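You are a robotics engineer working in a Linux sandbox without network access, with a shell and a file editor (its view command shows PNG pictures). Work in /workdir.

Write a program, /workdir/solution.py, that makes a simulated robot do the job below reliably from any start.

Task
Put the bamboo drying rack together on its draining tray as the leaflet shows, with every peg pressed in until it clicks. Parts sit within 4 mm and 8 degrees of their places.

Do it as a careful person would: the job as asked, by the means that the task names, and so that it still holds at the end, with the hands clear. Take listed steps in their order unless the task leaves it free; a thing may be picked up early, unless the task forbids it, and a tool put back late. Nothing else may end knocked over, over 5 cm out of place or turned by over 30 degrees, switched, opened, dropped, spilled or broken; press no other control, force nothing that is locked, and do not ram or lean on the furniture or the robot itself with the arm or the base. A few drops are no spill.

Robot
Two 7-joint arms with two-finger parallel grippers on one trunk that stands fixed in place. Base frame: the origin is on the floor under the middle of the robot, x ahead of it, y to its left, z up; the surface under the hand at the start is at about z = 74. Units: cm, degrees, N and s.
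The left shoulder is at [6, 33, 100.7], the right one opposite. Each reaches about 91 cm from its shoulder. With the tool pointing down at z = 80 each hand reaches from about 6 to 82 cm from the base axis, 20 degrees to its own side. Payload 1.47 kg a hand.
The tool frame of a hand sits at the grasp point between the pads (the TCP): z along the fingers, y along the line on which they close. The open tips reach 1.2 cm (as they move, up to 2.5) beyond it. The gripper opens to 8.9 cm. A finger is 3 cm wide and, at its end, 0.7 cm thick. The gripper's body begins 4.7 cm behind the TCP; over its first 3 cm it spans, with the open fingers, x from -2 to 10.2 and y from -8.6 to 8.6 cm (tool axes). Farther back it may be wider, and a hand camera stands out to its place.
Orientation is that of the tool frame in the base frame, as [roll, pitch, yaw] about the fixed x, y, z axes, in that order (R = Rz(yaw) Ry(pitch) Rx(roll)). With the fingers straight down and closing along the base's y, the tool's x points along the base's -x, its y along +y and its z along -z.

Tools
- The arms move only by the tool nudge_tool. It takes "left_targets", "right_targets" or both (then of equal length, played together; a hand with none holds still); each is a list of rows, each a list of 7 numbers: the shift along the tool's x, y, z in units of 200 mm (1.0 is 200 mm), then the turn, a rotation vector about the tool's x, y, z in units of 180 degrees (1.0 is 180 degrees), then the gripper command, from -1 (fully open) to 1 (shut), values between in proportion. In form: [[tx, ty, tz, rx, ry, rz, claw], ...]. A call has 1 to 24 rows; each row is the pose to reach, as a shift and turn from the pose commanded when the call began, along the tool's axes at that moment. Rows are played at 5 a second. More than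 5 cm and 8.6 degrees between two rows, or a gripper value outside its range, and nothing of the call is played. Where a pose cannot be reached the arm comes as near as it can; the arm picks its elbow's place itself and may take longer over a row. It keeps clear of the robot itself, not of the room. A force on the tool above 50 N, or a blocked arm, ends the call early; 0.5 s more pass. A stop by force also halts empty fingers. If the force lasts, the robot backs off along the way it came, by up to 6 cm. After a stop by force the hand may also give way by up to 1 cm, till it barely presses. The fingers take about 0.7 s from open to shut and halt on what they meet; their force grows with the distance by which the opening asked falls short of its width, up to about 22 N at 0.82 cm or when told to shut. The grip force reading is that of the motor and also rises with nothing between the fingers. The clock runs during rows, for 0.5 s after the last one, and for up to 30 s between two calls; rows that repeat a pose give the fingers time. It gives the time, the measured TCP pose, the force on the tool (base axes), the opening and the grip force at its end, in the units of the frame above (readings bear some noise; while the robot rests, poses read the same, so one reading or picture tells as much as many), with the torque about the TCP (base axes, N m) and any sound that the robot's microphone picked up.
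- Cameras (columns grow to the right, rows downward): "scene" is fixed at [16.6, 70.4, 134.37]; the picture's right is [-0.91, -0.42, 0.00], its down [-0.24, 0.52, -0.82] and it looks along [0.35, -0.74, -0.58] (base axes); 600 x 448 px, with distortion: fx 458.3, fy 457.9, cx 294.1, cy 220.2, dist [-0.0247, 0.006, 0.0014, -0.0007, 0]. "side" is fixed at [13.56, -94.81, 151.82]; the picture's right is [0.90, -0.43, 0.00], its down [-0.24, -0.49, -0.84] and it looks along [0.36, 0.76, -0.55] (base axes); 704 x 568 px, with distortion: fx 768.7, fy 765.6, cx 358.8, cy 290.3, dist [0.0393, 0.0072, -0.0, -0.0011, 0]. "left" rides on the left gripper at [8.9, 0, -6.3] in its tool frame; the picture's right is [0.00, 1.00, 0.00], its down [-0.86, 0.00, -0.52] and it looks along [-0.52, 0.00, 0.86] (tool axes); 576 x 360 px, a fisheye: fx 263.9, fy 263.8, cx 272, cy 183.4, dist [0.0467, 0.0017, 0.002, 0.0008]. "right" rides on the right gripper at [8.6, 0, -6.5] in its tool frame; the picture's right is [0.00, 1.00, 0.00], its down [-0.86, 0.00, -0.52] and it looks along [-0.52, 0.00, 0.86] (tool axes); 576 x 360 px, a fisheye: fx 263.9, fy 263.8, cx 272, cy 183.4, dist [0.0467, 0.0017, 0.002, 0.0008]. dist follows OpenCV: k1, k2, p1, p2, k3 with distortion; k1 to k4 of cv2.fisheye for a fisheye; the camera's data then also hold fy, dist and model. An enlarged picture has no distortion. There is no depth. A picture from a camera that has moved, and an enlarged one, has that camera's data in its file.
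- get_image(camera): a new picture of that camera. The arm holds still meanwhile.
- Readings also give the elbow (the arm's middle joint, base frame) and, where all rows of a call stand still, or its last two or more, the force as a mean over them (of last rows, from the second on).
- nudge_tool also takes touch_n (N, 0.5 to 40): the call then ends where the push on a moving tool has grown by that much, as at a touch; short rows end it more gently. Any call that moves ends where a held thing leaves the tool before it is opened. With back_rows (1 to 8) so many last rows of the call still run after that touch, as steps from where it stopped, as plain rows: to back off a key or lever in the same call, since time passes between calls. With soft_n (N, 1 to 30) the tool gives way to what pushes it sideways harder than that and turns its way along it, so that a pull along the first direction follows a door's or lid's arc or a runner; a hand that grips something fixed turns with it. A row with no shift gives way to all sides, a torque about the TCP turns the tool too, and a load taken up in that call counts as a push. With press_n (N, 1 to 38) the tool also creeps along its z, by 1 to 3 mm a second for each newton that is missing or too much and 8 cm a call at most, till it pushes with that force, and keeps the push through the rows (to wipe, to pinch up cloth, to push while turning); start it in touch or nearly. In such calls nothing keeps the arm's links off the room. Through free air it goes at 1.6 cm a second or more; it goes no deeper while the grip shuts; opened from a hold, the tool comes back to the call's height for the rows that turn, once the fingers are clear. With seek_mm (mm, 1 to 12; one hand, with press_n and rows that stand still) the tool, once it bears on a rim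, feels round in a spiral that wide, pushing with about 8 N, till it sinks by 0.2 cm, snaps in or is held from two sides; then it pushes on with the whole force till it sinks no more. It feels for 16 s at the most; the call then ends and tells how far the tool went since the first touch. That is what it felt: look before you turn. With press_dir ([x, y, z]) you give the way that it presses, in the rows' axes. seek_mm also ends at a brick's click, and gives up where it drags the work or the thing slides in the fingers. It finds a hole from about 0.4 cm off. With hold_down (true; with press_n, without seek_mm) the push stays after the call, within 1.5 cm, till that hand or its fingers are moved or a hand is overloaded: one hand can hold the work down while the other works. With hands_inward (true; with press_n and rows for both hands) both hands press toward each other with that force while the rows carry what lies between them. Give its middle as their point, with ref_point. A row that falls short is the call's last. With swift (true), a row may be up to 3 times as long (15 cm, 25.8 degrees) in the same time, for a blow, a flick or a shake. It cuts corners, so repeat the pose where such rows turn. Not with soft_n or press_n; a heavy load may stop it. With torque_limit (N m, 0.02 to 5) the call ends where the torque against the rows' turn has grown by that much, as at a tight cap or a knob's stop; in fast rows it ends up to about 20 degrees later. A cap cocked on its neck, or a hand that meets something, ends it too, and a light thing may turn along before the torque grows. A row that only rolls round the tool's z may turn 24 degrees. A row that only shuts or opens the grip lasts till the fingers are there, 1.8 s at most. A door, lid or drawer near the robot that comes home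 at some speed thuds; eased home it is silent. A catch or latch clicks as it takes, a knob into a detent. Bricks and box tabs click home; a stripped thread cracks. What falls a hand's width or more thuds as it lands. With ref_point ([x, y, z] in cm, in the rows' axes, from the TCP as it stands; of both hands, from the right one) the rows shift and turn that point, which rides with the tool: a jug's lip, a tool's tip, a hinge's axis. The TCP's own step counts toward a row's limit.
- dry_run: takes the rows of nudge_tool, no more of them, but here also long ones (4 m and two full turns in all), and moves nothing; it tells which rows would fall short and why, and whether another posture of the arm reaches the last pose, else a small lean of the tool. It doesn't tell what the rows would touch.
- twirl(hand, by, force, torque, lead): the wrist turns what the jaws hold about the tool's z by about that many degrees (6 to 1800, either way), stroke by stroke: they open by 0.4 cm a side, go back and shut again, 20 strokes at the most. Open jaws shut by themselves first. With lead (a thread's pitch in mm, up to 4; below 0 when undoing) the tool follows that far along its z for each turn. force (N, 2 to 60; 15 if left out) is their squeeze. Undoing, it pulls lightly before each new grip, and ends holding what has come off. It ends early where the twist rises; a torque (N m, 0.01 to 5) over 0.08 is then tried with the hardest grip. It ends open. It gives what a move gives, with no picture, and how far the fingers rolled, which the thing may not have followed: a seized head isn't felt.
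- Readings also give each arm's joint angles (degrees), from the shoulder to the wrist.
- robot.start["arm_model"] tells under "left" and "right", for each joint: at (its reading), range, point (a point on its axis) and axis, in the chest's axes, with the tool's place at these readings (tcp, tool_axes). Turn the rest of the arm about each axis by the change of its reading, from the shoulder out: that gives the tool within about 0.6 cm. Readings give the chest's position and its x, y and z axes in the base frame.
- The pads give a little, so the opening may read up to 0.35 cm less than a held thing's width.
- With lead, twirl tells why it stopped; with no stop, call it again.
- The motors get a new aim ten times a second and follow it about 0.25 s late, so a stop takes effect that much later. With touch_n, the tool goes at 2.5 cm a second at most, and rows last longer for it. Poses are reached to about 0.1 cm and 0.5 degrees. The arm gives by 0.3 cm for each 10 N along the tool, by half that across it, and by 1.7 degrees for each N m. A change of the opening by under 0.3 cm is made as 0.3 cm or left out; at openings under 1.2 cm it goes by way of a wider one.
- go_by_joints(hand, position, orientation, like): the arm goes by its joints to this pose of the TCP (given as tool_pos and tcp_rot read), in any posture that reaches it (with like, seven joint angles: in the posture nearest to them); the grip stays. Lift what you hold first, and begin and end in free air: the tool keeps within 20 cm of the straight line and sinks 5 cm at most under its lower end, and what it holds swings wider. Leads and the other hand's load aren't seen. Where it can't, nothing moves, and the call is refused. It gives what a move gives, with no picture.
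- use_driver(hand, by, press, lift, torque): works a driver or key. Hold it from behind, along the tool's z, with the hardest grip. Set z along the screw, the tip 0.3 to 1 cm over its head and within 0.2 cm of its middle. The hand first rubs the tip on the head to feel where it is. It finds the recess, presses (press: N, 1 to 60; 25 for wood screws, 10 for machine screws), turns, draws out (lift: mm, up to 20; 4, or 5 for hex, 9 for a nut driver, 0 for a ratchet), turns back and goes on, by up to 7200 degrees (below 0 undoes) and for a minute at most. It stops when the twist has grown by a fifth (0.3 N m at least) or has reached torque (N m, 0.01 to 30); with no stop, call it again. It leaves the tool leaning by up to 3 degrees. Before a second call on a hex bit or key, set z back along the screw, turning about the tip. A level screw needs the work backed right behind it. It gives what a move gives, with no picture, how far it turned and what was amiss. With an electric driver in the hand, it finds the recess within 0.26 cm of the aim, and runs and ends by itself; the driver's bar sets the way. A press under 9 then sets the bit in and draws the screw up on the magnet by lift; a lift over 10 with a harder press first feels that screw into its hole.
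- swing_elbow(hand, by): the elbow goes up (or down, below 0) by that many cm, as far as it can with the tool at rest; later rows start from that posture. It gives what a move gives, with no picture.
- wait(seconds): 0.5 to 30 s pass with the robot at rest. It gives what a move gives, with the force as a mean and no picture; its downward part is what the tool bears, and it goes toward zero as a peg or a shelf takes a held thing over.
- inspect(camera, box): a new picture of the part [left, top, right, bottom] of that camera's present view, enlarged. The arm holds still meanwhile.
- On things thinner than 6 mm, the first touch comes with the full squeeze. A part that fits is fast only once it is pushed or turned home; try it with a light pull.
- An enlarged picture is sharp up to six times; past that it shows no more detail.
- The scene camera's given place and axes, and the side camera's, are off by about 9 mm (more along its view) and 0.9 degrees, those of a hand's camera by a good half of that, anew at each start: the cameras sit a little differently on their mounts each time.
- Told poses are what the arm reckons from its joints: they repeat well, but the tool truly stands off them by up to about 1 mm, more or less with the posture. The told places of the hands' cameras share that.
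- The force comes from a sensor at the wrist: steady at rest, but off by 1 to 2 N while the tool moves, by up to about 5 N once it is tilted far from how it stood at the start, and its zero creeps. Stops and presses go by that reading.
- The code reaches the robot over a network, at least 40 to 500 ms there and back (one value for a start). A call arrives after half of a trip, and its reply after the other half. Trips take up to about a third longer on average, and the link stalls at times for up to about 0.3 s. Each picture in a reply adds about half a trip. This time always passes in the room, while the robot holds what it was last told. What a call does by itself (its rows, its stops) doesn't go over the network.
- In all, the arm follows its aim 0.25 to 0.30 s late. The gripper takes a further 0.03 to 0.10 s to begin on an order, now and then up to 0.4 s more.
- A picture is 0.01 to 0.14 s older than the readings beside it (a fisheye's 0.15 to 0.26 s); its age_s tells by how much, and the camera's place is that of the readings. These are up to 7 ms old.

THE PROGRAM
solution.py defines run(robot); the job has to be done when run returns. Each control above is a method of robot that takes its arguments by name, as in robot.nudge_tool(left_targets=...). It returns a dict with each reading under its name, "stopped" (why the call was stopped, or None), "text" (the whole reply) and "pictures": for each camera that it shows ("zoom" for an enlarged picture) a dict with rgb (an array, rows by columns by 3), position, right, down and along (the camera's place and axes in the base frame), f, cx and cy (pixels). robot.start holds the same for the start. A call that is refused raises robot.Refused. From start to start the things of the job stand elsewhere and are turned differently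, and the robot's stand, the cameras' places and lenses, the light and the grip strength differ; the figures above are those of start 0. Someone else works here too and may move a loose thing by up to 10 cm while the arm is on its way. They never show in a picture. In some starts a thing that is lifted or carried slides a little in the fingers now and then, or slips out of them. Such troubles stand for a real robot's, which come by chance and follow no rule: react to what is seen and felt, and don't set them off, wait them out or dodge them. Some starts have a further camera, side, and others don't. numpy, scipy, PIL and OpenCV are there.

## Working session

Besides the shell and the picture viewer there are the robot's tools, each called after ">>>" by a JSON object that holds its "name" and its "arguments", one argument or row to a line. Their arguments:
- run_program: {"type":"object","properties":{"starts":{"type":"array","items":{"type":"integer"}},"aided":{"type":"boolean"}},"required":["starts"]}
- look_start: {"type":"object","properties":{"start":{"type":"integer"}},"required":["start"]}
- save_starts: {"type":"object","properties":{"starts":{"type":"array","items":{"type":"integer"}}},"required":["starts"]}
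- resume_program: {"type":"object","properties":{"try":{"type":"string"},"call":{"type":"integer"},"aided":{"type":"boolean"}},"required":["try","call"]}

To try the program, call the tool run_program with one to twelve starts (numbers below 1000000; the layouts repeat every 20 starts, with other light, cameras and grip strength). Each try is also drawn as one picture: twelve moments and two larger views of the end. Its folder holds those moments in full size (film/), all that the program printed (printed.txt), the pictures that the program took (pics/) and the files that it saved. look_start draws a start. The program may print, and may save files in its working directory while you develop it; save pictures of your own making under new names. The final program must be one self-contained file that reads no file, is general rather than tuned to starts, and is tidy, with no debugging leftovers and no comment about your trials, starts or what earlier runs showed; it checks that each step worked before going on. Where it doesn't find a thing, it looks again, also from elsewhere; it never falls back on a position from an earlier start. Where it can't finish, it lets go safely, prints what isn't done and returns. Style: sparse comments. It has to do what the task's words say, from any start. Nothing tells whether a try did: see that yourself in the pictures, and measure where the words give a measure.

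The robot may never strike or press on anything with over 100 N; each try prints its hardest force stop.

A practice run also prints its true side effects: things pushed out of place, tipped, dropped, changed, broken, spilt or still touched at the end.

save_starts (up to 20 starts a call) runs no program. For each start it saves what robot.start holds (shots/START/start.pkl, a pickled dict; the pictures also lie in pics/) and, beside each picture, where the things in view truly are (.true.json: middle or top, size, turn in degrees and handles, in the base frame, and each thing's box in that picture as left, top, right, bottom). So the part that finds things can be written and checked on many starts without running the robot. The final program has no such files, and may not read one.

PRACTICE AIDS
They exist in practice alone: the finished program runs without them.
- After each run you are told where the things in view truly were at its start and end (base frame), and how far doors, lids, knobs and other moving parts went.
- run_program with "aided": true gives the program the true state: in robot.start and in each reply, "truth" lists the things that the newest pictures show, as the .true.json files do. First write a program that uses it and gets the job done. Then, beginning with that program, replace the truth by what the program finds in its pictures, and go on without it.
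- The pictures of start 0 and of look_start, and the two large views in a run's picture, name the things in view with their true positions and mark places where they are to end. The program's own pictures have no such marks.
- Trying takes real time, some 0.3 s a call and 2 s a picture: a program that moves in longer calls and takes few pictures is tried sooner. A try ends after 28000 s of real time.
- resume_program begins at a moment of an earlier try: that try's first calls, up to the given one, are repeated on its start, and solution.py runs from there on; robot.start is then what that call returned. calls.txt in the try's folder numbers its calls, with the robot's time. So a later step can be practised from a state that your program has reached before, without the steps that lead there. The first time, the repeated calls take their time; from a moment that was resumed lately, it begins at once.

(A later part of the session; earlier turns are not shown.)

View /workdir/tmp/a.png

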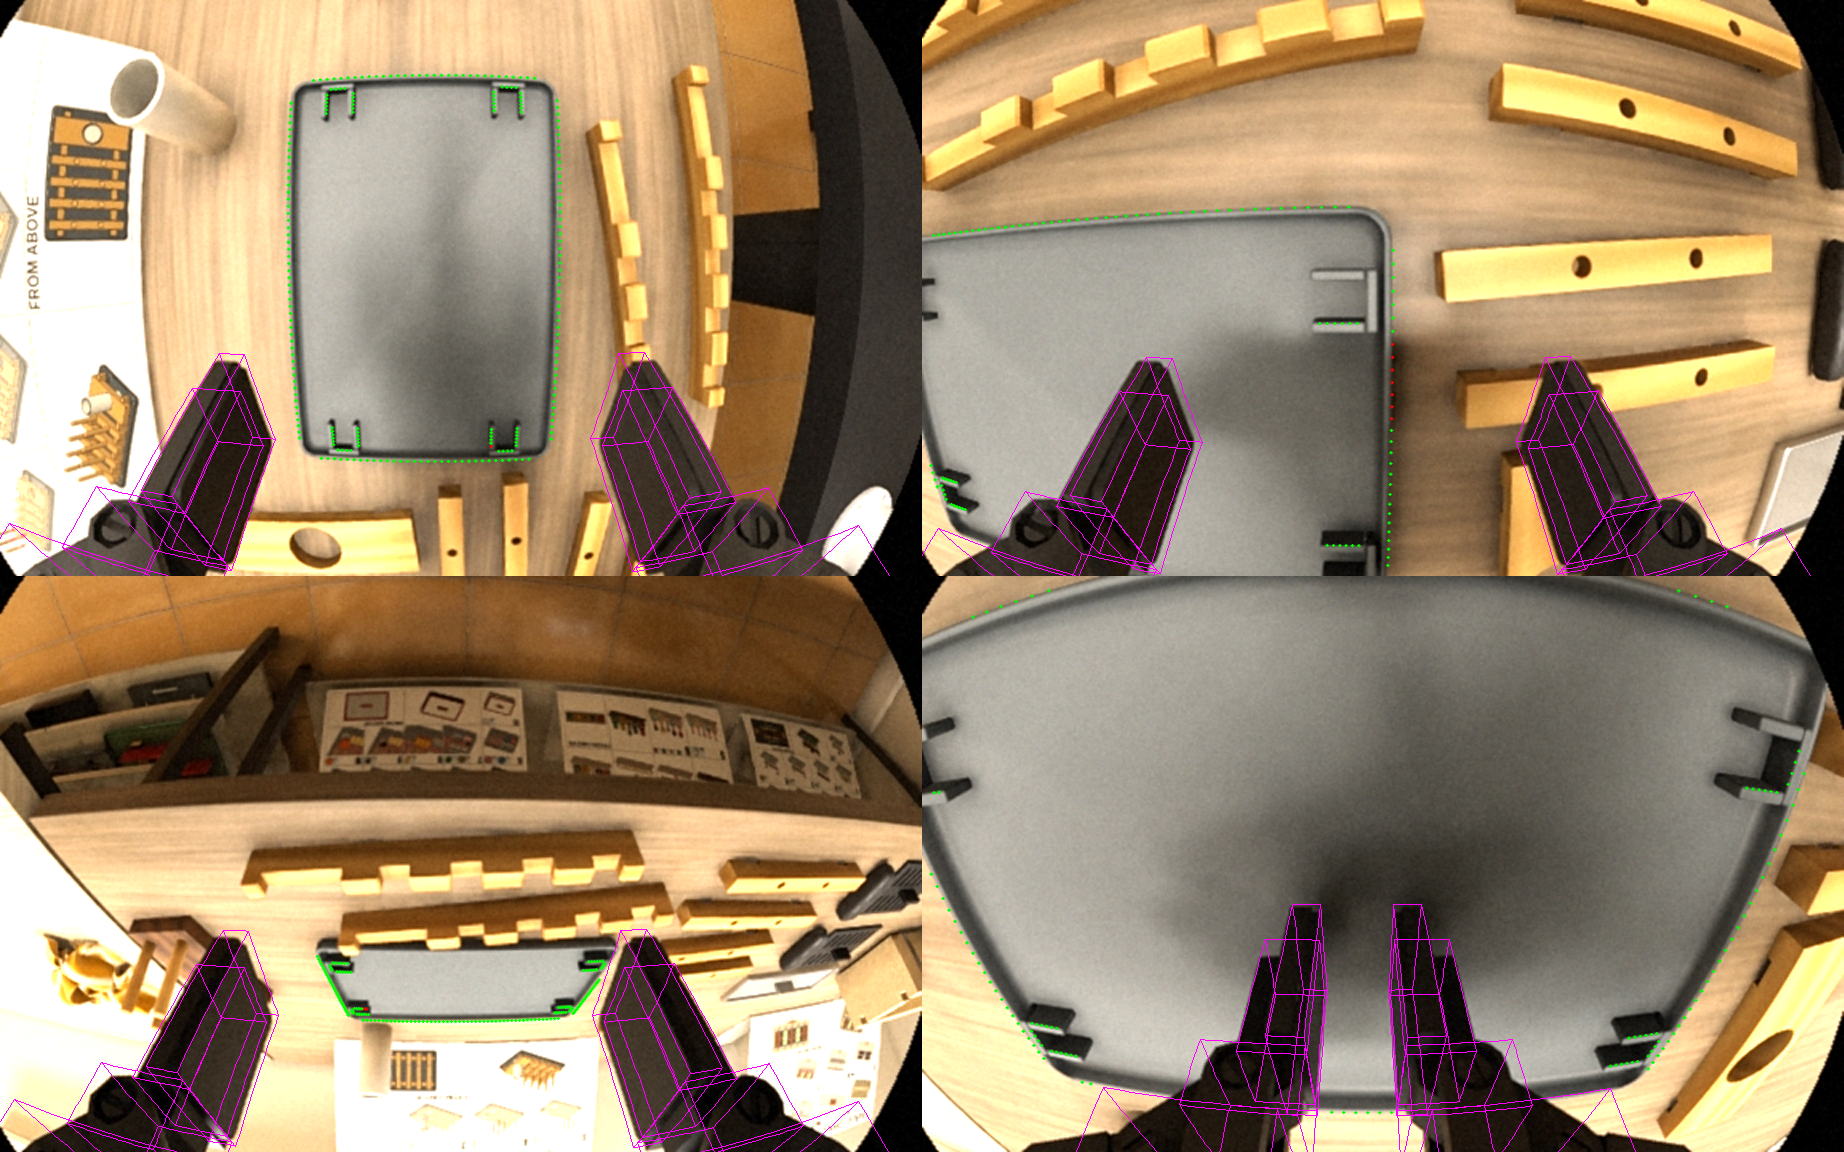

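```bash
cd /workdir; ls; ls dev runs; cat dev/a_geom.py dev/b_shapes.py
```

```text
dev
pics
runs
shots
solution.py
start0
tmp
dev:
a_geom.py
arm0.py
b_shapes.py
base0.py
c_vision.py
dbg.py
fit0.py

runs:
002_start0
003_start0
004_start0
005_start0
006_start15
006_start3
006_start4
006_start8
"""Assembles the bamboo drying rack: rails, slats, shelf, pegs, cup. Units: cm, degrees, N."""
import itertools

import cv2
import numpy as np
from scipy.spatial.transform import Rotation

UP = np.array([0.0, 0.0, 1.0])
DOWN_TOOL = np.diag([-1.0, 1.0, -1.0, 1.0])


class Trouble(Exception):
    """A step that did not work out and may be tried anew."""


def unit(v):
    v = np.asarray(v, float)
    return v / np.maximum(np.linalg.norm(v, axis=-1, keepdims=True), 1e-9)


def frame(position=(0, 0, 0), rotvec=(0, 0, 0)):
    T = np.eye(4)
    T[:3, :3] = cv2.Rodrigues(np.radians(np.asarray(rotvec, float)))[0]
    T[:3, 3] = position
    return T


def flat(x, y, z, yaw=0.0):
    return frame((x, y, z), (0, 0, yaw))


def inv(T):
    out = np.eye(4)
    out[:3, :3] = T[:3, :3].T
    out[:3, 3] = -T[:3, :3].T @ T[:3, 3]
    return out


def apply(T, points):
    return np.asarray(points, float) @ T[:3, :3].T + T[:3, 3]


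def shifted(T, by):
    out = T.copy()
    out[:3, 3] += by
    return out


def raised(T, dz):
    return shifted(T, UP * dz)


def rotvec_of(T):
    return Rotation.from_matrix(T[:3, :3]).as_rotvec(degrees=True)


def yaw_of(T):
    return np.degrees(np.arctan2(T[1, 0], T[0, 0]))


def wrap(angle):
    return (angle + 180) % 360 - 180


def angle_between(a, b):
    return np.degrees(np.arccos(np.clip(unit(a) @ unit(b), -1, 1)))


def swing(a, b):
    """Rotation vector of the shortest turn from direction a to direction b."""
    return unit(np.cross(a, b)) * angle_between(a, b)


def gap(A, B):
    return np.linalg.norm(A[:3, 3] - B[:3, 3]), np.linalg.norm(rotvec_of(inv(A) @ B))


# ---------------------------------------------------------------- the kit

TABLE = 74.0
SHINE, COOL, WHITE, HUE = range(4)  # the picture channels in which an edge shows best
FLOOR = 0.4  # the tray's floor above the table
RAIL_Y = 6.0
NOTCH_X = (-10.6, -6.2, -1.8, 2.6)
SHELF_X = 8.8
HOLE_X = 3.0
PEG_R, PEG_LENGTH, TENON = 0.65, 8.5, 1.3
CUP_R, CUP_LENGTH = 2.2, 10.0


def box(x, y, z):
    return np.array([sorted(x), sorted(y), sorted(z)], float).T


def box_points(boxes, step):
    """Points all over the faces of the boxes."""
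    out = []
    for lo, hi in boxes:
        axes = [np.linspace(a, b, int(np.ceil((b - a) / step)) + 1) for a, b in zip(lo, hi)]
        grid = np.stack(np.meshgrid(*axes, indexing="ij"), -1).reshape(-1, 3)
        out.append(grid[((grid == lo) | (grid == hi)).any(1)])
    return np.vstack(out)


def line_edge(a, b, out, normal, channel=SHINE, step=0.5):
    """Samples of a face's edge: point, tangent, way out of the face, the face's normal, channel."""
    a, b = np.array(a, float), np.array(b, float)
    length = np.linalg.norm(b - a)
    along = np.linspace(0.2, length - 0.2, max(4, int(length / step)))
    return [[*(a + unit(b - a) * t), *unit(b - a), *out, *normal, channel] for t in along]


def ring_edge(x, z, radius, outward, normal_z, channel=SHINE):
    angles = np.linspace(0, 2 * np.pi, int(8 + 12 * radius), endpoint=False)
    return [[x + radius * c, radius * s, z, -s, c, 0, outward * c, outward * s, 0, 0, 0, normal_z, channel]
            for c, s in zip(np.cos(angles), np.sin(angles))]


class Shape:
    """Boxes for hiding and clearance, points well inside, and edges to match in pictures."""
    bamboo = True
    round = False

    def finish(self, boxes, core, edges):
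        self.boxes = np.array(boxes)
        self.core = np.array(core, float)
        self.edges = np.array(edges, float)
        self.skin = box_points(self.boxes, 0.6)

    def outline(self, pose, eye):
        """Edges of the faces that look up and at the eye, in the shape's own frame."""
        e = self.edges
        lit = e[:, 9:12] @ pose[2, :3] > 0.6
        facing = (unit(apply(inv(pose), eye) - e[:, :3]) * e[:, 9:12]).sum(1) > 0.15
        return e[lit & facing]


class Bar(Shape):
    """A bar along x, with notches (middle, width) cut into its top or, at a depth below 0, its underside."""

    def __init__(self, name, size, notches, depth, holes=(), hole_radius=0.0):
        self.name, self.size = name, np.array(size)
        hx, hy, hz = self.size / 2
        s = np.sign(depth)
        cuts = [-hx] + [x + k * w / 2 for x, w in notches for k in (-1, 1)] + [hx]
        floor = s * hz - depth
        boxes = [box((-hx, hx), (-hy, hy), (-s * hz, floor))]
        edges = []
        for k in (-1, 1):
            edges += line_edge((-hx, k * hy, -s * hz), (hx, k * hy, -s * hz), (0, k, 0), (0, 0, -s))
            edges += line_edge((-hx, k * hy, -s * hz), (hx, k * hy, -s * hz), (0, 0, -s), (0, k, 0))
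            edges += line_edge((k * hx, -hy, -s * hz), (k * hx, hy, -s * hz), (k, 0, 0), (0, 0, -s), step=0.25)
            for j in (-1, 1):
                edges += line_edge((j * hx, k * hy, -hz), (j * hx, k * hy, hz), (j, 0, 0), (0, k, 0), step=0.25)
        for i, (a, b) in enumerate(zip(cuts, cuts[1:])):
            z = floor if i % 2 else s * hz
            for k in (-1, 1):
                edges += line_edge((a, k * hy, z), (b, k * hy, z), (0, k, 0), (0, 0, s))
                edges += line_edge((a, k * hy, z), (b, k * hy, z), (0, 0, s), (0, k, 0))
            if i % 2 == 0:
                boxes.append(box((a, b), (-hy, hy), (floor, z)))
                for x, k in ((a, -1), (b, 1)):
                    x -= k * (0.05 if abs(x) < hx and depth > 0 else 0)  # chamfer
                    edges += line_edge((x, -hy, z), (x, hy, z), (k, 0, 0), (0, 0, s))
                    if depth > 0 and abs(x) < hx:
                        for j in (-1, 1):
                            edges += line_edge((x, j * hy, floor), (x, j * hy, z), (k, 0, 0), (0, j, 0))
        for x in holes:
            for k in (-1, 1):
                edges += ring_edge(x, k * hz, hole_radius, -1, k)
        along = np.array([0, 0.9, -0.9, 0.5, -0.5, 0.7, -0.7, 0.2, -0.2]) * hx
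        across = [0] if hy < 2 else [hy - 1, 1 - hy]
        core = [(x, y, -depth / 2) for x in along for y in across if hy < 2 or abs(x) > 3]
        self.finish(boxes, core, edges)
        self.rests = [frame((0, 0, hz))]
        self.spills = [frame((0, 0, hy), (90, 0, 0)), frame((0, 0, hy), (-90, 0, 0)), frame((0, 0, hz), (180, 0, 0))]
        self.period = 360 if depth > 0 else 180


class Rod(Shape):
    """A round thing along z. Its outline is given in a frame whose x points at the eye."""
    round = True

    def __init__(self, name, radius, length, tenon, fillet):
        self.name, self.radius, self.tenon, self.fillet = name, radius, tenon, fillet
        self.size = np.array([2 * radius, 2 * radius, length])
        self.bamboo = tenon > 0
        h = length / 2
        boxes = [box((-radius * a, radius * a), (-radius * b, radius * b), (tenon - h, h))
                 for a, b in ((0.95, 0.4), (0.4, 0.95), (0.72, 0.72))]
        edges = []
        if tenon:
            boxes.append(box((-0.35, 0.35), (-0.35, 0.35), (-h, tenon - h)))
            for k in (-1, 1):
                edges += line_edge((0, k * radius, tenon - h + 0.2), (0, k * radius, h - fillet),
                                   (0, k, 0), (0, 0, 0), HUE, step=0.3)
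        else:
            edges = ring_edge(0, h, radius, 1, 1, WHITE) + ring_edge(0, h, radius - 0.3, -1, 1, WHITE)
        self.finish(boxes, [(0, 0, z * h) for z in (0.3, 0.8, -0.4, 0.55, -0.1)], edges)
        self.rests = [frame((0, 0, h))]
        self.spills = [frame((0, 0, radius), (0, 90, 0))]
        self.period = 360

    def outline(self, pose, eye):
        if not self.tenon:
            return self.edges
        eye = apply(inv(pose), eye)
        h, r, f = self.size[2] / 2, self.radius, self.fillet
        angles = np.radians(np.linspace(105, 255, 11))
        radial = np.c_[np.cos(angles), np.sin(angles), 0 * angles]
        tangent = np.cross(UP, radial)
        edges = [self.edges] if np.hypot(*eye[:2]) > 3 * r else []
        for z, sign, radius, bend in ((h - f, 1, r - f, f), (self.tenon - h, -1, r, 0)):
            side = np.sign(sign * (eye[2] - z)) or 1
            centre = side * radial * radius + UP * z
            out = unit(np.cross(tangent, centre - eye))
            out *= np.sign((out * (side * radial + sign * UP)).sum(1))[:, None]
            rows = np.c_[centre + out * bend, tangent, out, 0 * out, np.full(len(out), HUE)]
            edges.append(rows if sign > 0 else rows[np.abs(radial[:, 1]) > 0.6])
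        return np.vstack(edges)


class Tray(Shape):
    """The tray, from the middle of its underside, with x along the rails."""
    name = "tray"
    bamboo = False

    def __init__(self, hx=14.0, hy=9.5, rim=1.2, wall=1.4, inner=0.8, outer=1.15, end=13.1, bead=0.15):
        self.size, self.bead = np.array([28.0, 19.0, rim]), bead
        boxes = [box((-13.8, 13.8), (-9.3, 9.3), (0, FLOOR))]
        edges = []
        x, y, z = hx - bead, hy - bead, rim - bead
        for k in (-1, 1):
            boxes += [box((-13, 13), (k * 9.25, k * 9.45), (0, z)), box((k * 13.75, k * 13.95), (-8.5, 8.5), (0, z))]
            edges += line_edge((-12.6, k * y, z), (12.6, k * y, z), (0, k, 0), UP, COOL)
            edges += line_edge((k * x, -8.1, z), (k * x, 8.1, z), (k, 0, 0), UP, COOL)
            for c in (-RAIL_Y, RAIL_Y):
                boxes.append(box((k * end, k * 13.5), (c - outer, c + outer), (0, wall)))
                edges += line_edge((k * end, c - 0.7, wall), (k * end, c + 0.7, wall), (-k, 0, 0), UP, WHITE)
                for j in (-1, 1):
                    boxes.append(box((k * 11, k * end), (c + j * inner, c + j * outer), (0, wall)))
                    for d, out in ((inner, -j), (outer, j)):
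                        edges += line_edge((k * 11.1, c + j * d, wall), (k * 12.9, c + j * d, wall),
                                           (0, out, 0), UP, WHITE, step=0.3)
        core = [(x, y, FLOOR) for x in (0, 12.3, -12.3, 6, -6) for y in (0, 8, -8)]
        self.finish(boxes, core, edges)
        self.rests = [np.eye(4)]
        self.period = 180

    def outline(self, pose, eye):
        e = self.edges.copy()
        ray = unit(e[:, :3] - apply(inv(pose), eye))
        away = (ray * e[:, 6:9]).sum(1)
        rim = e[:, 12] == COOL
        side = unit(np.cross(e[:, 3:6], ray))
        side *= np.sign((side * (e[:, 6:9] + UP)).sum(1))[:, None]
        e[rim, :3] += self.bead * side[rim]
        return e[np.where(rim, away > -0.15, away < -0.08)]


TRAY = Tray()
RAIL = Bar("rail", (26, 1.4, 3.2), [(x, 1.92) for x in NOTCH_X] + [(SHELF_X, 5.76)], 1.0)
SLAT = Bar("slat", (17, 1.8, 2.0), [(-RAIL_Y, 1.56), (RAIL_Y, 1.56)], -0.4, (-HOLE_X, HOLE_X), 0.43)
SHELF = Bar("shelf", (17, 5.6, 1.6), [(-RAIL_Y, 1.56), (RAIL_Y, 1.56)], -0.4, (0,), 2.32)
PEG = Rod("peg", PEG_R, PEG_LENGTH, TENON, 0.4)
CUP = Rod("cup", CUP_R, CUP_LENGTH, 0, 0)


class Thing:
    def __init__(self, shape, pose):
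        self.shape, self.pose = shape, pose
        self.placed = False

    @property
    def place(self):
        return self.pose[:3, 3]


def tip_reach(width):
    """How far the fingertips stand beyond the TCP; they swing on links 5.5 cm long."""
    return np.sqrt(5.5 ** 2 - ((width - 2) / 2) ** 2) - 3.02


def finger_boxes(width):
    e, w = tip_reach(width), width / 2
    out = []
    for k in (-1, 1):
        out += [box((-1.55, 1.55), (k * w, k * (w + 0.7)), (e - 4.0, e)),
                box((-1.0, 1.0), (k * w, k * (w + 1.35)), (e - 4.0, e - 0.7)),
                box((-1.3, 1.3), (k * w, k * (w + 2.0)), (e - 5.4, e - 4.0)),
                box((-1.5, 1.5), (k * min(w + 0.3, 1.5), k * (w + 3.4)), (-7.0, e - 5.4))]
    return np.array(out)


BODY_BOXES = np.array([box((-2.2, 2.2), (-6.2, 6.2), (-7.7, -4.7)), box((-4.2, 4.2), (-6.5, 6.5), (-16, -7.7)),
                       box((6.0, 10.4), (-2.5, 2.5), (-9.5, -4.7)), box((3, 9), (-1.5, 1.5), (-14, -8))])
```

```bash
cd /workdir; cat dev/c_vision.py dev/dbg.py dev/arm0.py; cat solution.py
```

```text
# ---------------------------------------------------------------- seeing

def sample(image, uv):
    pts = np.ascontiguousarray(uv.reshape(-1, 2), np.float32)
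    pad = -len(pts) % 1024
    grid = np.vstack([pts, np.zeros((pad, 2), np.float32)]).reshape(-1, 1024, 2)
    if not len(grid):
        return np.zeros(uv.shape[:-1] + image.shape[2:], np.float32)
    values = cv2.remap(image, grid, None, cv2.INTER_LINEAR, borderMode=cv2.BORDER_REPLICATE)
    return values.reshape(-1, *image.shape[2:])[:len(pts)].reshape(uv.shape[:-1] + image.shape[2:])


def hidden(eye, points, pose, boxes, grow):
    """Which points lie behind one of the boxes, seen from the eye."""
    back = inv(pose)
    origin = apply(back, eye)
    ray = apply(back, points) - origin
    ray = np.where(np.abs(ray) < 1e-9, 1e-9, ray)[:, None]
    a, b = (boxes[:, 0] - grow - origin) / ray, (boxes[:, 1] + grow - origin) / ray
    enter, leave = np.minimum(a, b).max(2), np.maximum(a, b).min(2)
    return ((enter < leave) & (enter < 1) & (leave > 0)).any(1)


class Camera:
    """What is learnt about one hand's camera: how it sits on its mount, and the table's colour in it."""

    def __init__(self):
        self.error = np.eye(4)
        self.table = None


class View:
    def __init__(self, picture, camera, tool, width):
        self.camera, self.tool, self.lens = camera, tool, picture
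        u, _, vt = np.linalg.svd(np.c_[picture["right"], picture["down"], picture["along"]])
        self.told = frame(picture["position"])
        self.told[:3, :3] = u @ vt
        self.slack = np.eye(4)
        self.fingers = finger_boxes(width)
        r, g, b = np.moveaxis(cv2.GaussianBlur(np.asarray(picture["rgb"], np.float32), (0, 0), 0.7), 2, 0)
        self.tint = np.dstack([np.log((r + 12) / (b + 12)), np.log((g + 12) / (b + 12)), np.maximum(r, b)])
        self.channels = np.dstack([r + g - 1.3 * b, 2 * (b - r), 1.5 * b, 200 * self.tint[..., 1]])
        h, w = r.shape
        x, y = np.meshgrid(np.arange(w), np.arange(h))
        usable = (x > 3) & (y > 3) & (x < w - 4) & (y < h - 4)
        usable &= np.hypot(x - picture["cx"], y - picture["cy"]) < 1.1 * picture["f"]
        self.usable = usable.astype(np.float32)
        self.clear = self.usable.copy()
        for one in self.fingers:
            uv = self.project(apply(tool, box_points([one + [[-0.25], [0.25]]], 1.0)))
            cv2.fillConvexPoly(self.clear, cv2.convexHull(uv.astype(np.int32)), 0)

    @property
    def pose(self):
        return self.told @ self.camera.error @ self.slack

    @property
    def eye(self):
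        return self.pose[:3, 3]

    def project(self, points):
        pose, lens = self.pose, self.lens
        d = (points - pose[:3, 3]) @ pose[:3, :3]
        r = np.hypot(d[..., 0], d[..., 1]) + 1e-9
        angle = np.minimum(np.arctan2(r, d[..., 2]), 1.5)
        a2, k = angle * angle, lens["dist"]
        scale = angle * (1 + a2 * (k[0] + a2 * (k[1] + a2 * (k[2] + a2 * k[3])))) / r
        return np.stack([lens["cx"] + lens["f"] * scale * d[..., 0], lens["cy"] + lens["fy"] * scale * d[..., 1]], -1)

    def sees(self, points, own, others):
        seen = sample(self.usable, self.project(points)) > 0.99
        seen &= ~hidden(self.eye, points, self.tool, self.fingers, 0.08)
        for thing in [own] + [t for t in others if t is not own]:
            if thing is not None and not (thing is own and own.shape.round):
                seen &= ~hidden(self.eye, points, thing.pose, thing.shape.boxes, -0.03)
        return seen

    def likeness(self, uv, shape):
        """From 0 to 1, how much these pixels have the shape's colour."""
        warm, hue, bright = np.moveaxis(sample(self.tint, uv), -1, 0)
        table_warm, table_hue = self.camera.table
        if shape is TRAY:
            return np.clip((table_warm - warm - 0.1) / 0.1, 0, 1) * (bright < 200)
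        return np.clip((hue - table_hue - 0.08) / 0.1, 0, 1) * (bright > 25)

    def learn_colours(self):
        x, y = np.meshgrid(np.arange(42, 80.0), np.arange(-25, 40.0))
        uv = self.project(np.stack([x, y, 0 * x + TABLE], -1))
        tint = sample(self.tint, uv)[sample(self.clear, uv) > 0.99]
        tint = tint[tint[:, 2] > 40]
        warm = tint[:, 0]
        # The table is the commonest of the warm colours; the tray is bluer, floor and bamboo are yellower.
        levels = np.arange(0.1, 0.7, 0.01)
        votes = [np.sum(np.abs(warm - v) < 0.04) for v in levels]
        return np.median(tint[np.abs(warm - levels[np.argmax(votes)]) < 0.05, :2], 0)


def facing(poses, eye):
    """Poses of a round thing, turned about its axis so that x points at the eye."""
    out = poses.copy()
    z = poses[..., :3, 2]
    y = unit(np.cross(z, eye - poses[..., :3, 3]) + 1e-6)
    out[..., :3, 0], out[..., :3, 1] = np.cross(y, z), y
    return out


def edges_in(view, thing):
    """The thing's edges in the base frame: points, tangents, ways out, channels."""
    pose = facing(thing.pose, view.eye) if thing.shape.round else thing.pose
    e = thing.shape.outline(pose, view.eye)
    return apply(pose, e[:, :3]), e[:, 3:6] @ pose[:3, :3].T, e[:, 6:9] @ pose[:3, :3].T, e[:, 12].astype(int)


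def match_edges(view, thing, others, reach):
    """For each visible edge point: the point, its normal in the picture, and how far off and how strong it is found."""
    points, tangents, outs, channel = edges_in(view, thing)
    seen = view.sees(points + 0.1 * outs, None, [t for t in others if t is not thing]) & view.sees(points, thing, others)
    points, tangents, outs, channel = points[seen], tangents[seen], outs[seen], channel[seen]
    uv = view.project(points)
    along = unit(view.project(points + 0.01 * tangents) - uv)
    normals = np.c_[along[:, 1], -along[:, 0]]
    normals *= np.sign(((view.project(points + 0.01 * outs) - uv) * normals).sum(1))[:, None]
    steps = np.arange(-reach - 1.5, reach + 1.6, 0.5)
    line = uv[:, None] + steps[:, None] * normals[:, None]
    rows = np.arange(len(points))
    profile = sum(sample(view.channels, line + k * along[:, None])[rows, :, channel] for k in (-1, 0, 1)) / 3
    slope, steps = profile[:, :-4] - profile[:, 4:], steps[2:-2]
    inner = slope[:, 1:-1]
    peaks = np.where((inner >= slope[:, :-2]) & (inner >= slope[:, 2:]), inner, 0)
    best = (peaks * np.exp(-0.5 * (steps[1:-1] / reach) ** 2)).argmax(1) + 1
    a, b, c = slope[rows, best - 1], slope[rows, best], slope[rows, best + 1]
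    offsets = steps[best] + 0.25 * np.clip((a - c) / np.minimum(a - 2 * b + c, -1e-6), -1, 1)
    return points, normals, offsets, np.clip((peaks[rows, best - 1] - 6) / 20, 0, 1)


def motion_rows(view, points, normals, origin, axes):
    """Pixels along the normals for each cm of shift along, and each degree of turn about, the axes."""
    uv = view.project(points)
    pull = np.stack([((view.project(points + 1e-3 * e) - uv) * normals).sum(1) * 1e3 for e in np.eye(3)], 1)
    return np.c_[pull @ axes, np.radians(np.cross(points - origin, pull) @ axes)]


def nudged(pose, step, axes):
    out = frame(rotvec=axes @ step[3:]) @ pose
    out[:3, 3] = pose[:3, 3] + axes @ step[:3]
    return out


def pose_change(pose, before, axes):
    return np.r_[(pose[:3, 3] - before[:3, 3]) @ axes, rotvec_of(pose @ inv(before)) @ axes]


RESTING = np.array([1, 1, 0.03, 0.05, 0.05, 5])
LOOSE = np.array([1, 1, 1, 5, 5, 5])
PIXEL_NOISE = 0.8


def fit(views, things, others=(), sigma=RESTING, axes=np.eye(3), reaches=(4, 3, 2, 1.5), camera=None):
    """Moves the things, and with `camera` also that camera's mount, till their edges lie on those in the views."""
    others = list(things) + [t for t in others if t not in things]
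    before = [t.pose.copy() for t in things]
    n = 6 * len(things)
    prior = [np.tile(sigma, len(things))]
    if camera:
        prior += [[1, 1, 1, 1, 1, 1], np.tile([0.03, 0.03, 0.03, 0.04, 0.04, 0.04], len(views))]
    prior = np.concatenate(prior) ** -2.0
    for reach in reaches:
        blocks, offsets, weights = [], [], []
        for (j, view), (i, thing) in itertools.product(enumerate(views), enumerate(things)):
            points, normals, off, weight = match_edges(view, thing, others, reach)
            rows = np.zeros((len(points), len(prior)))
            rows[:, 6 * i:6 * i + 6] = motion_rows(view, points, normals, thing.place, axes)
            if camera:
                own = -motion_rows(view, points, normals, view.eye, view.pose[:3, :3])
                rows[:, n:n + 6] = own * (view.camera is camera)
                rows[:, n + 6 + 6 * j:n + 12 + 6 * j] = own
            blocks.append(rows), offsets.append(off), weights.append(weight)
        J, r, w = np.vstack(blocks), np.concatenate(offsets), np.concatenate(weights) / PIXEL_NOISE ** 2
        state = [pose_change(t.pose, b, axes) for t, b in zip(things, before)]
        if camera:
            state += [np.r_[T[:3, 3], rotvec_of(T)] for T in [camera.error] + [v.slack for v in views]]
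        state = np.concatenate(state)
        step = np.zeros(len(prior))
        for width in (1.0, 0.5, 0.3, 0.3):
            Jw = J.T * (w / (1 + ((r - J @ step) / (width * reach)) ** 2) ** 2)
            step = np.linalg.solve(Jw @ J + np.diag(prior), Jw @ r - prior * state)
        for i, thing in enumerate(things):
            thing.pose = nudged(thing.pose, step[6 * i:6 * i + 6], axes)
        if camera:
            camera.error = camera.error @ frame(step[n:n + 3], step[n + 3:n + 6])
            for j, view in enumerate(views):
                view.slack = view.slack @ frame(*step[n + 6 + 6 * j:n + 12 + 6 * j].reshape(2, 3))


def support(views, thing, others=()):
    """How well the pictures bear a thing out: the share of its edges found in place, and their number."""
    found = total = 0
    for view in views:
        points, _, offsets, weights = match_edges(view, thing, others, 2)
        slack = np.maximum(1.2, 0.07 * view.lens["f"] / np.linalg.norm(points - view.eye, axis=1))
        found += np.sum(np.minimum(2 * weights, 1) * (np.abs(offsets) < slack))
        total += len(points)
    return found / max(total, 1), total


def contrast(views, shape, poses, margin, others=None):
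    """For many poses of like tilt at once: how much the inside stands out along the outline."""
    total, count = np.zeros(len(poses)), np.zeros(len(poses))
    for view in views:
        eye = view.eye
        turned = facing(poses, eye) if shape.round else poses
        middle = turned[len(poses) // 2]
        if others is None:
            e = shape.outline(middle, middle[:3, 3] + 25 * UP + 10 * middle[:3, 0] * shape.round)
        else:
            e = shape.outline(middle, eye)
            e = e[view.sees(apply(middle, e[:, :3]), Thing(shape, middle), others)]
        e = e[e[:, 12] == COOL] if shape is TRAY else e
        e = e[::max(1, len(e) // 60)]
        inward = min(margin, 0.15) if shape is CUP else margin
        values, ok = [], True
        for local in (e[:, :3] - inward * e[:, 6:9], e[:, :3] + margin * e[:, 6:9]):
            uv = view.project(np.einsum("kij,nj->kni", turned[:, :3, :3], local) + turned[:, None, :3, 3])
            values.append(sample(view.channels, uv)[:, np.arange(len(e)), e[:, 12].astype(int)])
            ok = ok & (sample(view.clear if others is None else view.usable, uv) > 0.99)
        total += (np.tanh((values[0] - values[1]) / 45) * ok).sum(1)
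        count += ok.sum(1)
    return total / (count + 15)


def colour_share(views, shape, points):
    """For each point: whether it has the shape's colour in all views that show it, and whether any does."""
    least, shown = np.ones(points.shape[:-1]), np.zeros(points.shape[:-1], bool)
    for view in views:
        uv = view.project(points)
        clear = sample(view.clear, uv) > 0.99
        least = np.where(clear, np.minimum(least, view.likeness(uv, shape)), least)
        shown |= clear
    return least, shown


def pose_grid(rest, spots, yaws):
    turns = np.array([flat(0, 0, 0, yaw) @ rest for yaw in yaws])
    poses = np.tile(turns, (len(spots), 1, 1))
    poses[:, :3, 3] += np.repeat(spots, len(yaws), 0)
    return poses


def search(views, shape, rest, area, count, level=TABLE):
    """Likely poses, best first, of a shape that rests in this way within the area (x0, x1, y0, y1)."""
    upright = shape.round and rest[2, 2] > 0.9
    step = 1.0 if shape is TRAY else 0.25 if upright else 0.5
    x, y = np.meshgrid(np.arange(area[0], area[1], step), np.arange(area[2], area[3], step))
    spots = np.c_[x.ravel(), y.ravel(), np.full(x.size, level)]
    tilted = rest[2, 2] < 0.9
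    yaws = [0] if upright else np.arange(0, 360 if tilted else shape.period, 3)
    if shape is not CUP:
        reach = 3.5 * (shape is SHELF)
        around = [apply(rest, shape.core[0] * [0, 0, 1]) + reach * np.array([np.cos(a), np.sin(a), 0])
                  for a in np.arange(0, np.pi, 0.4)[:8 if reach else 1]]
        least, shown = colour_share(views, shape, spots[:, None] + np.array(around))
        spots = spots[((least > 0.3) & shown).any(1)]
    poses = pose_grid(rest, spots, yaws)
    misses = np.zeros(len(poses))
    for i, point in enumerate(shape.core if shape is not CUP else []):
        least, shown = colour_share(views, shape, poses[:, :3, :3] @ point + poses[:, :3, 3])
        misses += np.where(shown, 1 - least, 0.3)
        keep = misses < 0.9 + 0.15 * i
        poses, misses = poses[keep], misses[keep]
    margin = 0.7 if shape is TRAY else 0.35
    scores = np.concatenate([[]] + [contrast(views, shape, poses[i:i + 4000], margin)
                                    for i in range(0, len(poses), 4000)])
    found = []
    while len(found) < count and len(poses) and scores.max() > 0.2:
        best = poses[scores.argmax()]
        found.append(best)
        apart = np.linalg.norm(poses[:, :2, 3] - best[:2, 3], axis=1) > 1.5
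        if not upright:
            apart |= np.einsum("kij,ij->k", poses[:, :3, :3], best[:3, :3]) < 2.9
        poses, scores = poses[apart], scores[apart]
    return found


def slide_in(views, thing, others, spans, axes=np.eye(3), origin=None, margin=0.2):
    """Tries the thing on a grid of shifts and turns (span and step for each of six) and leaves it at the best."""
    ranges = [np.arange(-span, span + 1e-6, step) if span else [0] for span, step in spans]
    steps = np.array(list(itertools.product(*ranges)))
    origin = thing.place if origin is None else origin
    turns = Rotation.from_rotvec(steps[:, 3:] @ axes.T, degrees=True).as_matrix()
    poses = np.tile(np.eye(4), (len(steps), 1, 1))
    poses[:, :3, :3] = turns @ thing.pose[:3, :3]
    poses[:, :3, 3] = turns @ (thing.place - origin) + origin + steps[:, :3] @ axes.T
    scores = contrast(views, thing.shape, poses, margin, [t for t in others if t is not thing])
    scores -= 0.02 * np.sum((steps / [max(span, 1e-6) for span, _ in spans]) ** 2, 1)
    thing.pose = poses[scores.argmax()]
import pickle, os, sys, time, glob, json
os.environ['OPENBLAS_NUM_THREADS']='1'
for f in sorted(glob.glob('/workdir/dev/[a-f]_*.py')): exec(compile(open(f).read(),f,'exec'))
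np.set_printoptions(precision=3,suppress=True,linewidth=200)
def draw(view,things,scale=2,fingers=False,gain=1.0,text=None):
    im=cv2.resize(np.clip(view.lens['rgb'][:,:,::-1]*float(gain),0,255).astype(np.uint8),None,fx=scale,fy=scale,interpolation=cv2.INTER_CUBIC)
    for t in things:
        P,N,off,w=match_edges(view,t,things,2)
        for uv,o,ww in zip(view.project(P),off,w):
            cv2.circle(im,tuple(int(round(((a+.5)*scale-.5)*8)) for a in uv),8,(0,255,0) if ww>.2 and abs(o)<1.2 else (0,0,255),-1,cv2.LINE_AA,3)
    if fingers:
        for lo,hi in view.fingers:
            for ax in range(3):
                for a,b in itertools.product((0,1),(0,1)):
                    P=np.zeros((12,3)); o=[i for i in range(3) if i!=ax]; P[:,ax]=np.linspace(lo[ax],hi[ax],12); P[:,o[0]]=(lo,hi)[a][o[0]]; P[:,o[1]]=(lo,hi)[b][o[1]]
                    cv2.polylines(im,[((view.project(apply(view.tool,P))+.5)*scale).astype(np.int32)],False,(255,0,255),1)
    if text: cv2.putText(im,text,(8,22),0,.7,(255,255,0),2)
    return im
def sheet(ims,cols,name='/workdir/tmp/a.png'):
    ims=list(ims)
    while len(ims)%cols: ims.append(ims[0]*0)
    cv2.imwrite(name,np.vstack([np.hstack(ims[i:i+cols]) for i in range(0,len(ims),cols)]))
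def xyy(t): return np.r_[t.place,yaw_of(t.pose)].round(2)

import time, pickle
MOUNT = frame((8.6,0,-6.5))
MOUNT[:3,:3]=np.c_[[0,1,0],unit([-.856,0,-.517]),unit([-.517,0,.856])]
class Arm:
    def __init__(self, robot, side):
        self.robot, self.side = robot, side
        start = robot.start
        m = start['arm_model'][side]
        pts = np.array(m['point'])
        self.shoulder = pts[1] @ np.array(start['chest axes']) + start['chest position']
        self.span = np.linalg.norm(pts[3]-pts[1]) + np.linalg.norm(pts[4]-pts[3])
        w = (pts[5]-m['tcp']) @ np.array(m['tool_axes']).T
        self.back, self.offset = -w[2], np.hypot(w[0], w[1])
        self.sense = -np.sign(np.dot(m['axis'][6], m['tool_axes'][2]))
        self.read(start); self.cmd=self.T.copy(); self.claw=-1
    def read(self, r):
        s=self.side; self.last=r
        self.T=np.eye(4); self.T[:3,:3]=Rotation.from_euler('xyz',r[s+'_tcp_rot'],degrees=True).as_matrix(); self.T[:3,3]=r[s+'_tool_pos']
        self.joints=np.array(r[s+'_joint angles']); self.width=r[s+'_width']
    def reach(self,T):
        s=apply(inv(T),self.shoulder)
        d=np.hypot(np.hypot(s[0],s[1])-self.offset, s[2]+self.back)
        return self.span-d, np.degrees(np.arctan2(-s[1],-s[0]))
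    def path(self,A,B,phi0):
        sw=swing(A[:3,2],B[:3,2]); mid=frame(rotvec=sw)@A; mid[:3,3]=B[:3,3]
        tw=rotvec_of(inv(mid)@B)[2]
        phim=phi0+wrap(self.reach(mid)[1]-phi0)
        want=phim-self.reach(B)[1]
        tw+=360*round((want-tw)/360)
        d=B[:3,3]-A[:3,3]
        n=int(max(1,np.ceil(np.linalg.norm(d)/4.5),np.ceil((np.hypot(np.linalg.norm(sw),tw))/8)))
        out=[]
        for t in np.arange(1,n+1)/n:
            T=frame(rotvec=sw*t)@A@frame(rotvec=(0,0,tw*t)); T[:3,3]=A[:3,3]+d*t; out.append(T)
        return out
    def rows(self,poses):
        o=[]
        for T in poses:
            D=inv(self.cmd)@T; o.append([*map(float,D[:3,3]/20),*map(float,rotvec_of(D)/180),float(self.claw)])
        return o
    def play(self,poses,**kw):
        r=self.robot.nudge_tool(**{self.side+'_targets':self.rows(poses)},**kw); self.read(r)
        d,a=gap(self.T,poses[-1])
        self.cmd=poses[-1].copy() if not r['stopped'] and d<.4 and a<1.5 else self.T.copy()
        return r
    def move(self,T,hold=1):
        phi=self.reach(self.cmd)[1]; phi+=360*round((self.sense*self.joints[6]-phi)/360)
        P=self.path(self.cmd,T,phi); P+=[T]*hold
        for i in range(0,len(P),20): r=self.play(P[i:i+20])
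        print(self.side,len(P),'t',r['time'],'err',(self.T[:3,3]-T[:3,3]).round(2),rotvec_of(self.T@inv(T)).round(2),'reach',np.round(self.reach(T),1),'J',self.joints,'el',r[self.side+'_elbow'],r['stopped'])
        return r
def looking(cam,at,psi):
    T=flat(0,0,0,psi)@DOWN_TOOL@MOUNT
    T=frame(rotvec=swing(T[:3,2],np.subtract(at,cam)))@T; T[:3,3]=cam
    return T@inv(MOUNT)
"""Assembles the bamboo drying rack: rails, slats, shelf, pegs, cup. Units: cm, degrees, N."""
import itertools

import cv2
import numpy as np
from scipy.spatial.transform import Rotation

UP = np.array([0.0, 0.0, 1.0])
DOWN_TOOL = np.diag([-1.0, 1.0, -1.0, 1.0])


class Trouble(Exception):
    """A step that did not work out and may be tried anew."""


def unit(v):
    v = np.asarray(v, float)
    return v / np.maximum(np.linalg.norm(v, axis=-1, keepdims=True), 1e-9)


def frame(position=(0, 0, 0), rotvec=(0, 0, 0)):
    T = np.eye(4)
    T[:3, :3] = cv2.Rodrigues(np.radians(np.asarray(rotvec, float)))[0]
    T[:3, 3] = position
    return T


def flat(x, y, z, yaw=0.0):
    return frame((x, y, z), (0, 0, yaw))


def inv(T):
    out = np.eye(4)
    out[:3, :3] = T[:3, :3].T
    out[:3, 3] = -T[:3, :3].T @ T[:3, 3]
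    return out


def apply(T, points):
    return np.asarray(points, float) @ T[:3, :3].T + T[:3, 3]


def shifted(T, by):
    out = T.copy()
    out[:3, 3] += by
    return out


def raised(T, dz):
    return shifted(T, UP * dz)


def rotvec_of(T):
    return Rotation.from_matrix(T[:3, :3]).as_rotvec(degrees=True)


def yaw_of(T):
    return np.degrees(np.arctan2(T[1, 0], T[0, 0]))


def wrap(angle):
    return (angle + 180) % 360 - 180


def angle_between(a, b):
    return np.degrees(np.arccos(np.clip(unit(a) @ unit(b), -1, 1)))


def swing(a, b):
    """Rotation vector of the shortest turn from direction a to direction b."""
    return unit(np.cross(a, b)) * angle_between(a, b)


def gap(A, B):
    return np.linalg.norm(A[:3, 3] - B[:3, 3]), np.linalg.norm(rotvec_of(inv(A) @ B))

import time, pickle
MOUNT = frame((8.6,0,-6.5))
MOUNT[:3,:3]=np.c_[[0,1,0],unit([-.856,0,-.517]),unit([-.517,0,.856])]
class Arm:
    def __init__(self, robot, side):
        self.robot, self.side = robot, side
        start = robot.start
        m = start['arm_model'][side]
        pts = np.array(m['point'])
        self.shoulder = pts[1] @ np.array(start['chest axes']) + start['chest position']
        self.span = np.linalg.norm(pts[3]-pts[1]) + np.linalg.norm(pts[4]-pts[3])
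        w = (pts[5]-m['tcp']) @ np.array(m['tool_axes']).T
        self.back, self.offset = -w[2], np.hypot(w[0], w[1])
        self.sense = -np.sign(np.dot(m['axis'][6], m['tool_axes'][2]))
        self.read(start); self.cmd=self.T.copy(); self.claw=-1
    def read(self, r):
        s=self.side; self.last=r
        self.T=np.eye(4); self.T[:3,:3]=Rotation.from_euler('xyz',r[s+'_tcp_rot'],degrees=True).as_matrix(); self.T[:3,3]=r[s+'_tool_pos']
        self.joints=np.array(r[s+'_joint angles']); self.width=r[s+'_width']
    def reach(self,T):
        s=apply(inv(T),self.shoulder)
        d=np.hypot(np.hypot(s[0],s[1])-self.offset, s[2]+self.back)
        return self.span-d, np.degrees(np.arctan2(-s[1],-s[0]))
    def path(self,A,B,phi0):
        sw=swing(A[:3,2],B[:3,2]); mid=frame(rotvec=sw)@A; mid[:3,3]=B[:3,3]
        tw=rotvec_of(inv(mid)@B)[2]
        phim=phi0+wrap(self.reach(mid)[1]-phi0)
        want=phim-self.reach(B)[1]
        tw+=360*round((want-tw)/360)
        d=B[:3,3]-A[:3,3]
        n=int(max(1,np.ceil(np.linalg.norm(d)/4.5),np.ceil((np.hypot(np.linalg.norm(sw),tw))/8)))
        out=[]
        for t in np.arange(1,n+1)/n:
            T=frame(rotvec=sw*t)@A@frame(rotvec=(0,0,tw*t)); T[:3,3]=A[:3,3]+d*t; out.append(T)
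        return out
    def rows(self,poses):
        o=[]
        for T in poses:
            D=inv(self.cmd)@T; o.append([*map(float,D[:3,3]/20),*map(float,rotvec_of(D)/180),float(self.claw)])
        return o
    def play(self,poses,**kw):
        r=self.robot.nudge_tool(**{self.side+'_targets':self.rows(poses)},**kw); self.read(r)
        d,a=gap(self.T,poses[-1])
        self.cmd=poses[-1].copy() if not r['stopped'] and d<.4 and a<1.5 else self.T.copy()
        return r
    def move(self,T,hold=1):
        phi=self.reach(self.cmd)[1]; phi+=360*round((self.sense*self.joints[6]-phi)/360)
        P=self.path(self.cmd,T,phi); P+=[T]*hold
        for i in range(0,len(P),20): r=self.play(P[i:i+20])
        print(self.side,len(P),'t',r['time'],'err',(self.T[:3,3]-T[:3,3]).round(2),rotvec_of(self.T@inv(T)).round(2),'reach',np.round(self.reach(T),1),'J',self.joints,'el',r[self.side+'_elbow'],r['stopped'])
        return r
def looking(cam,at,psi):
    T=flat(0,0,0,psi)@DOWN_TOOL@MOUNT
    T=frame(rotvec=swing(T[:3,2],np.subtract(at,cam)))@T; T[:3,3]=cam
    return T@inv(MOUNT)
def run(robot):
    t0=time.time(); print('T0',t0)
    L=Arm(robot,'left'); R=Arm(robot,'right'); log=[]
    print(L.span,L.back,L.offset,L.sense,R.sense,L.reach(L.T),L.joints,R.reach(R.T),R.joints)
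    def shot(a):
        p=robot.get_image(camera=a.side)['pictures'][a.side]; log.append((a.side,a.T.copy(),p,a.width))
    R.move(flat(36,-40,106,-60)@DOWN_TOOL)
    for a,s in ((L,1),(R,-1)):
        for cam,at,psi in [((44,16,109),(54,14,74),25),((56,4,108),(56,16,74),95),((62,10,106),(58,10,74),165),((54,30,106),(56,12,74),255)]:
            a.move(looking(np.array(cam)*[1,s,1],np.array(at)*[1,s,1],psi*s)); shot(a)
        a.move(flat(36,40*s,106,s*180)@DOWN_TOOL)
    pickle.dump(dict(log=log,truth=robot.start.get('truth')),open('log.pkl','wb'))
    print('T1',time.time(),time.time()-t0)
```

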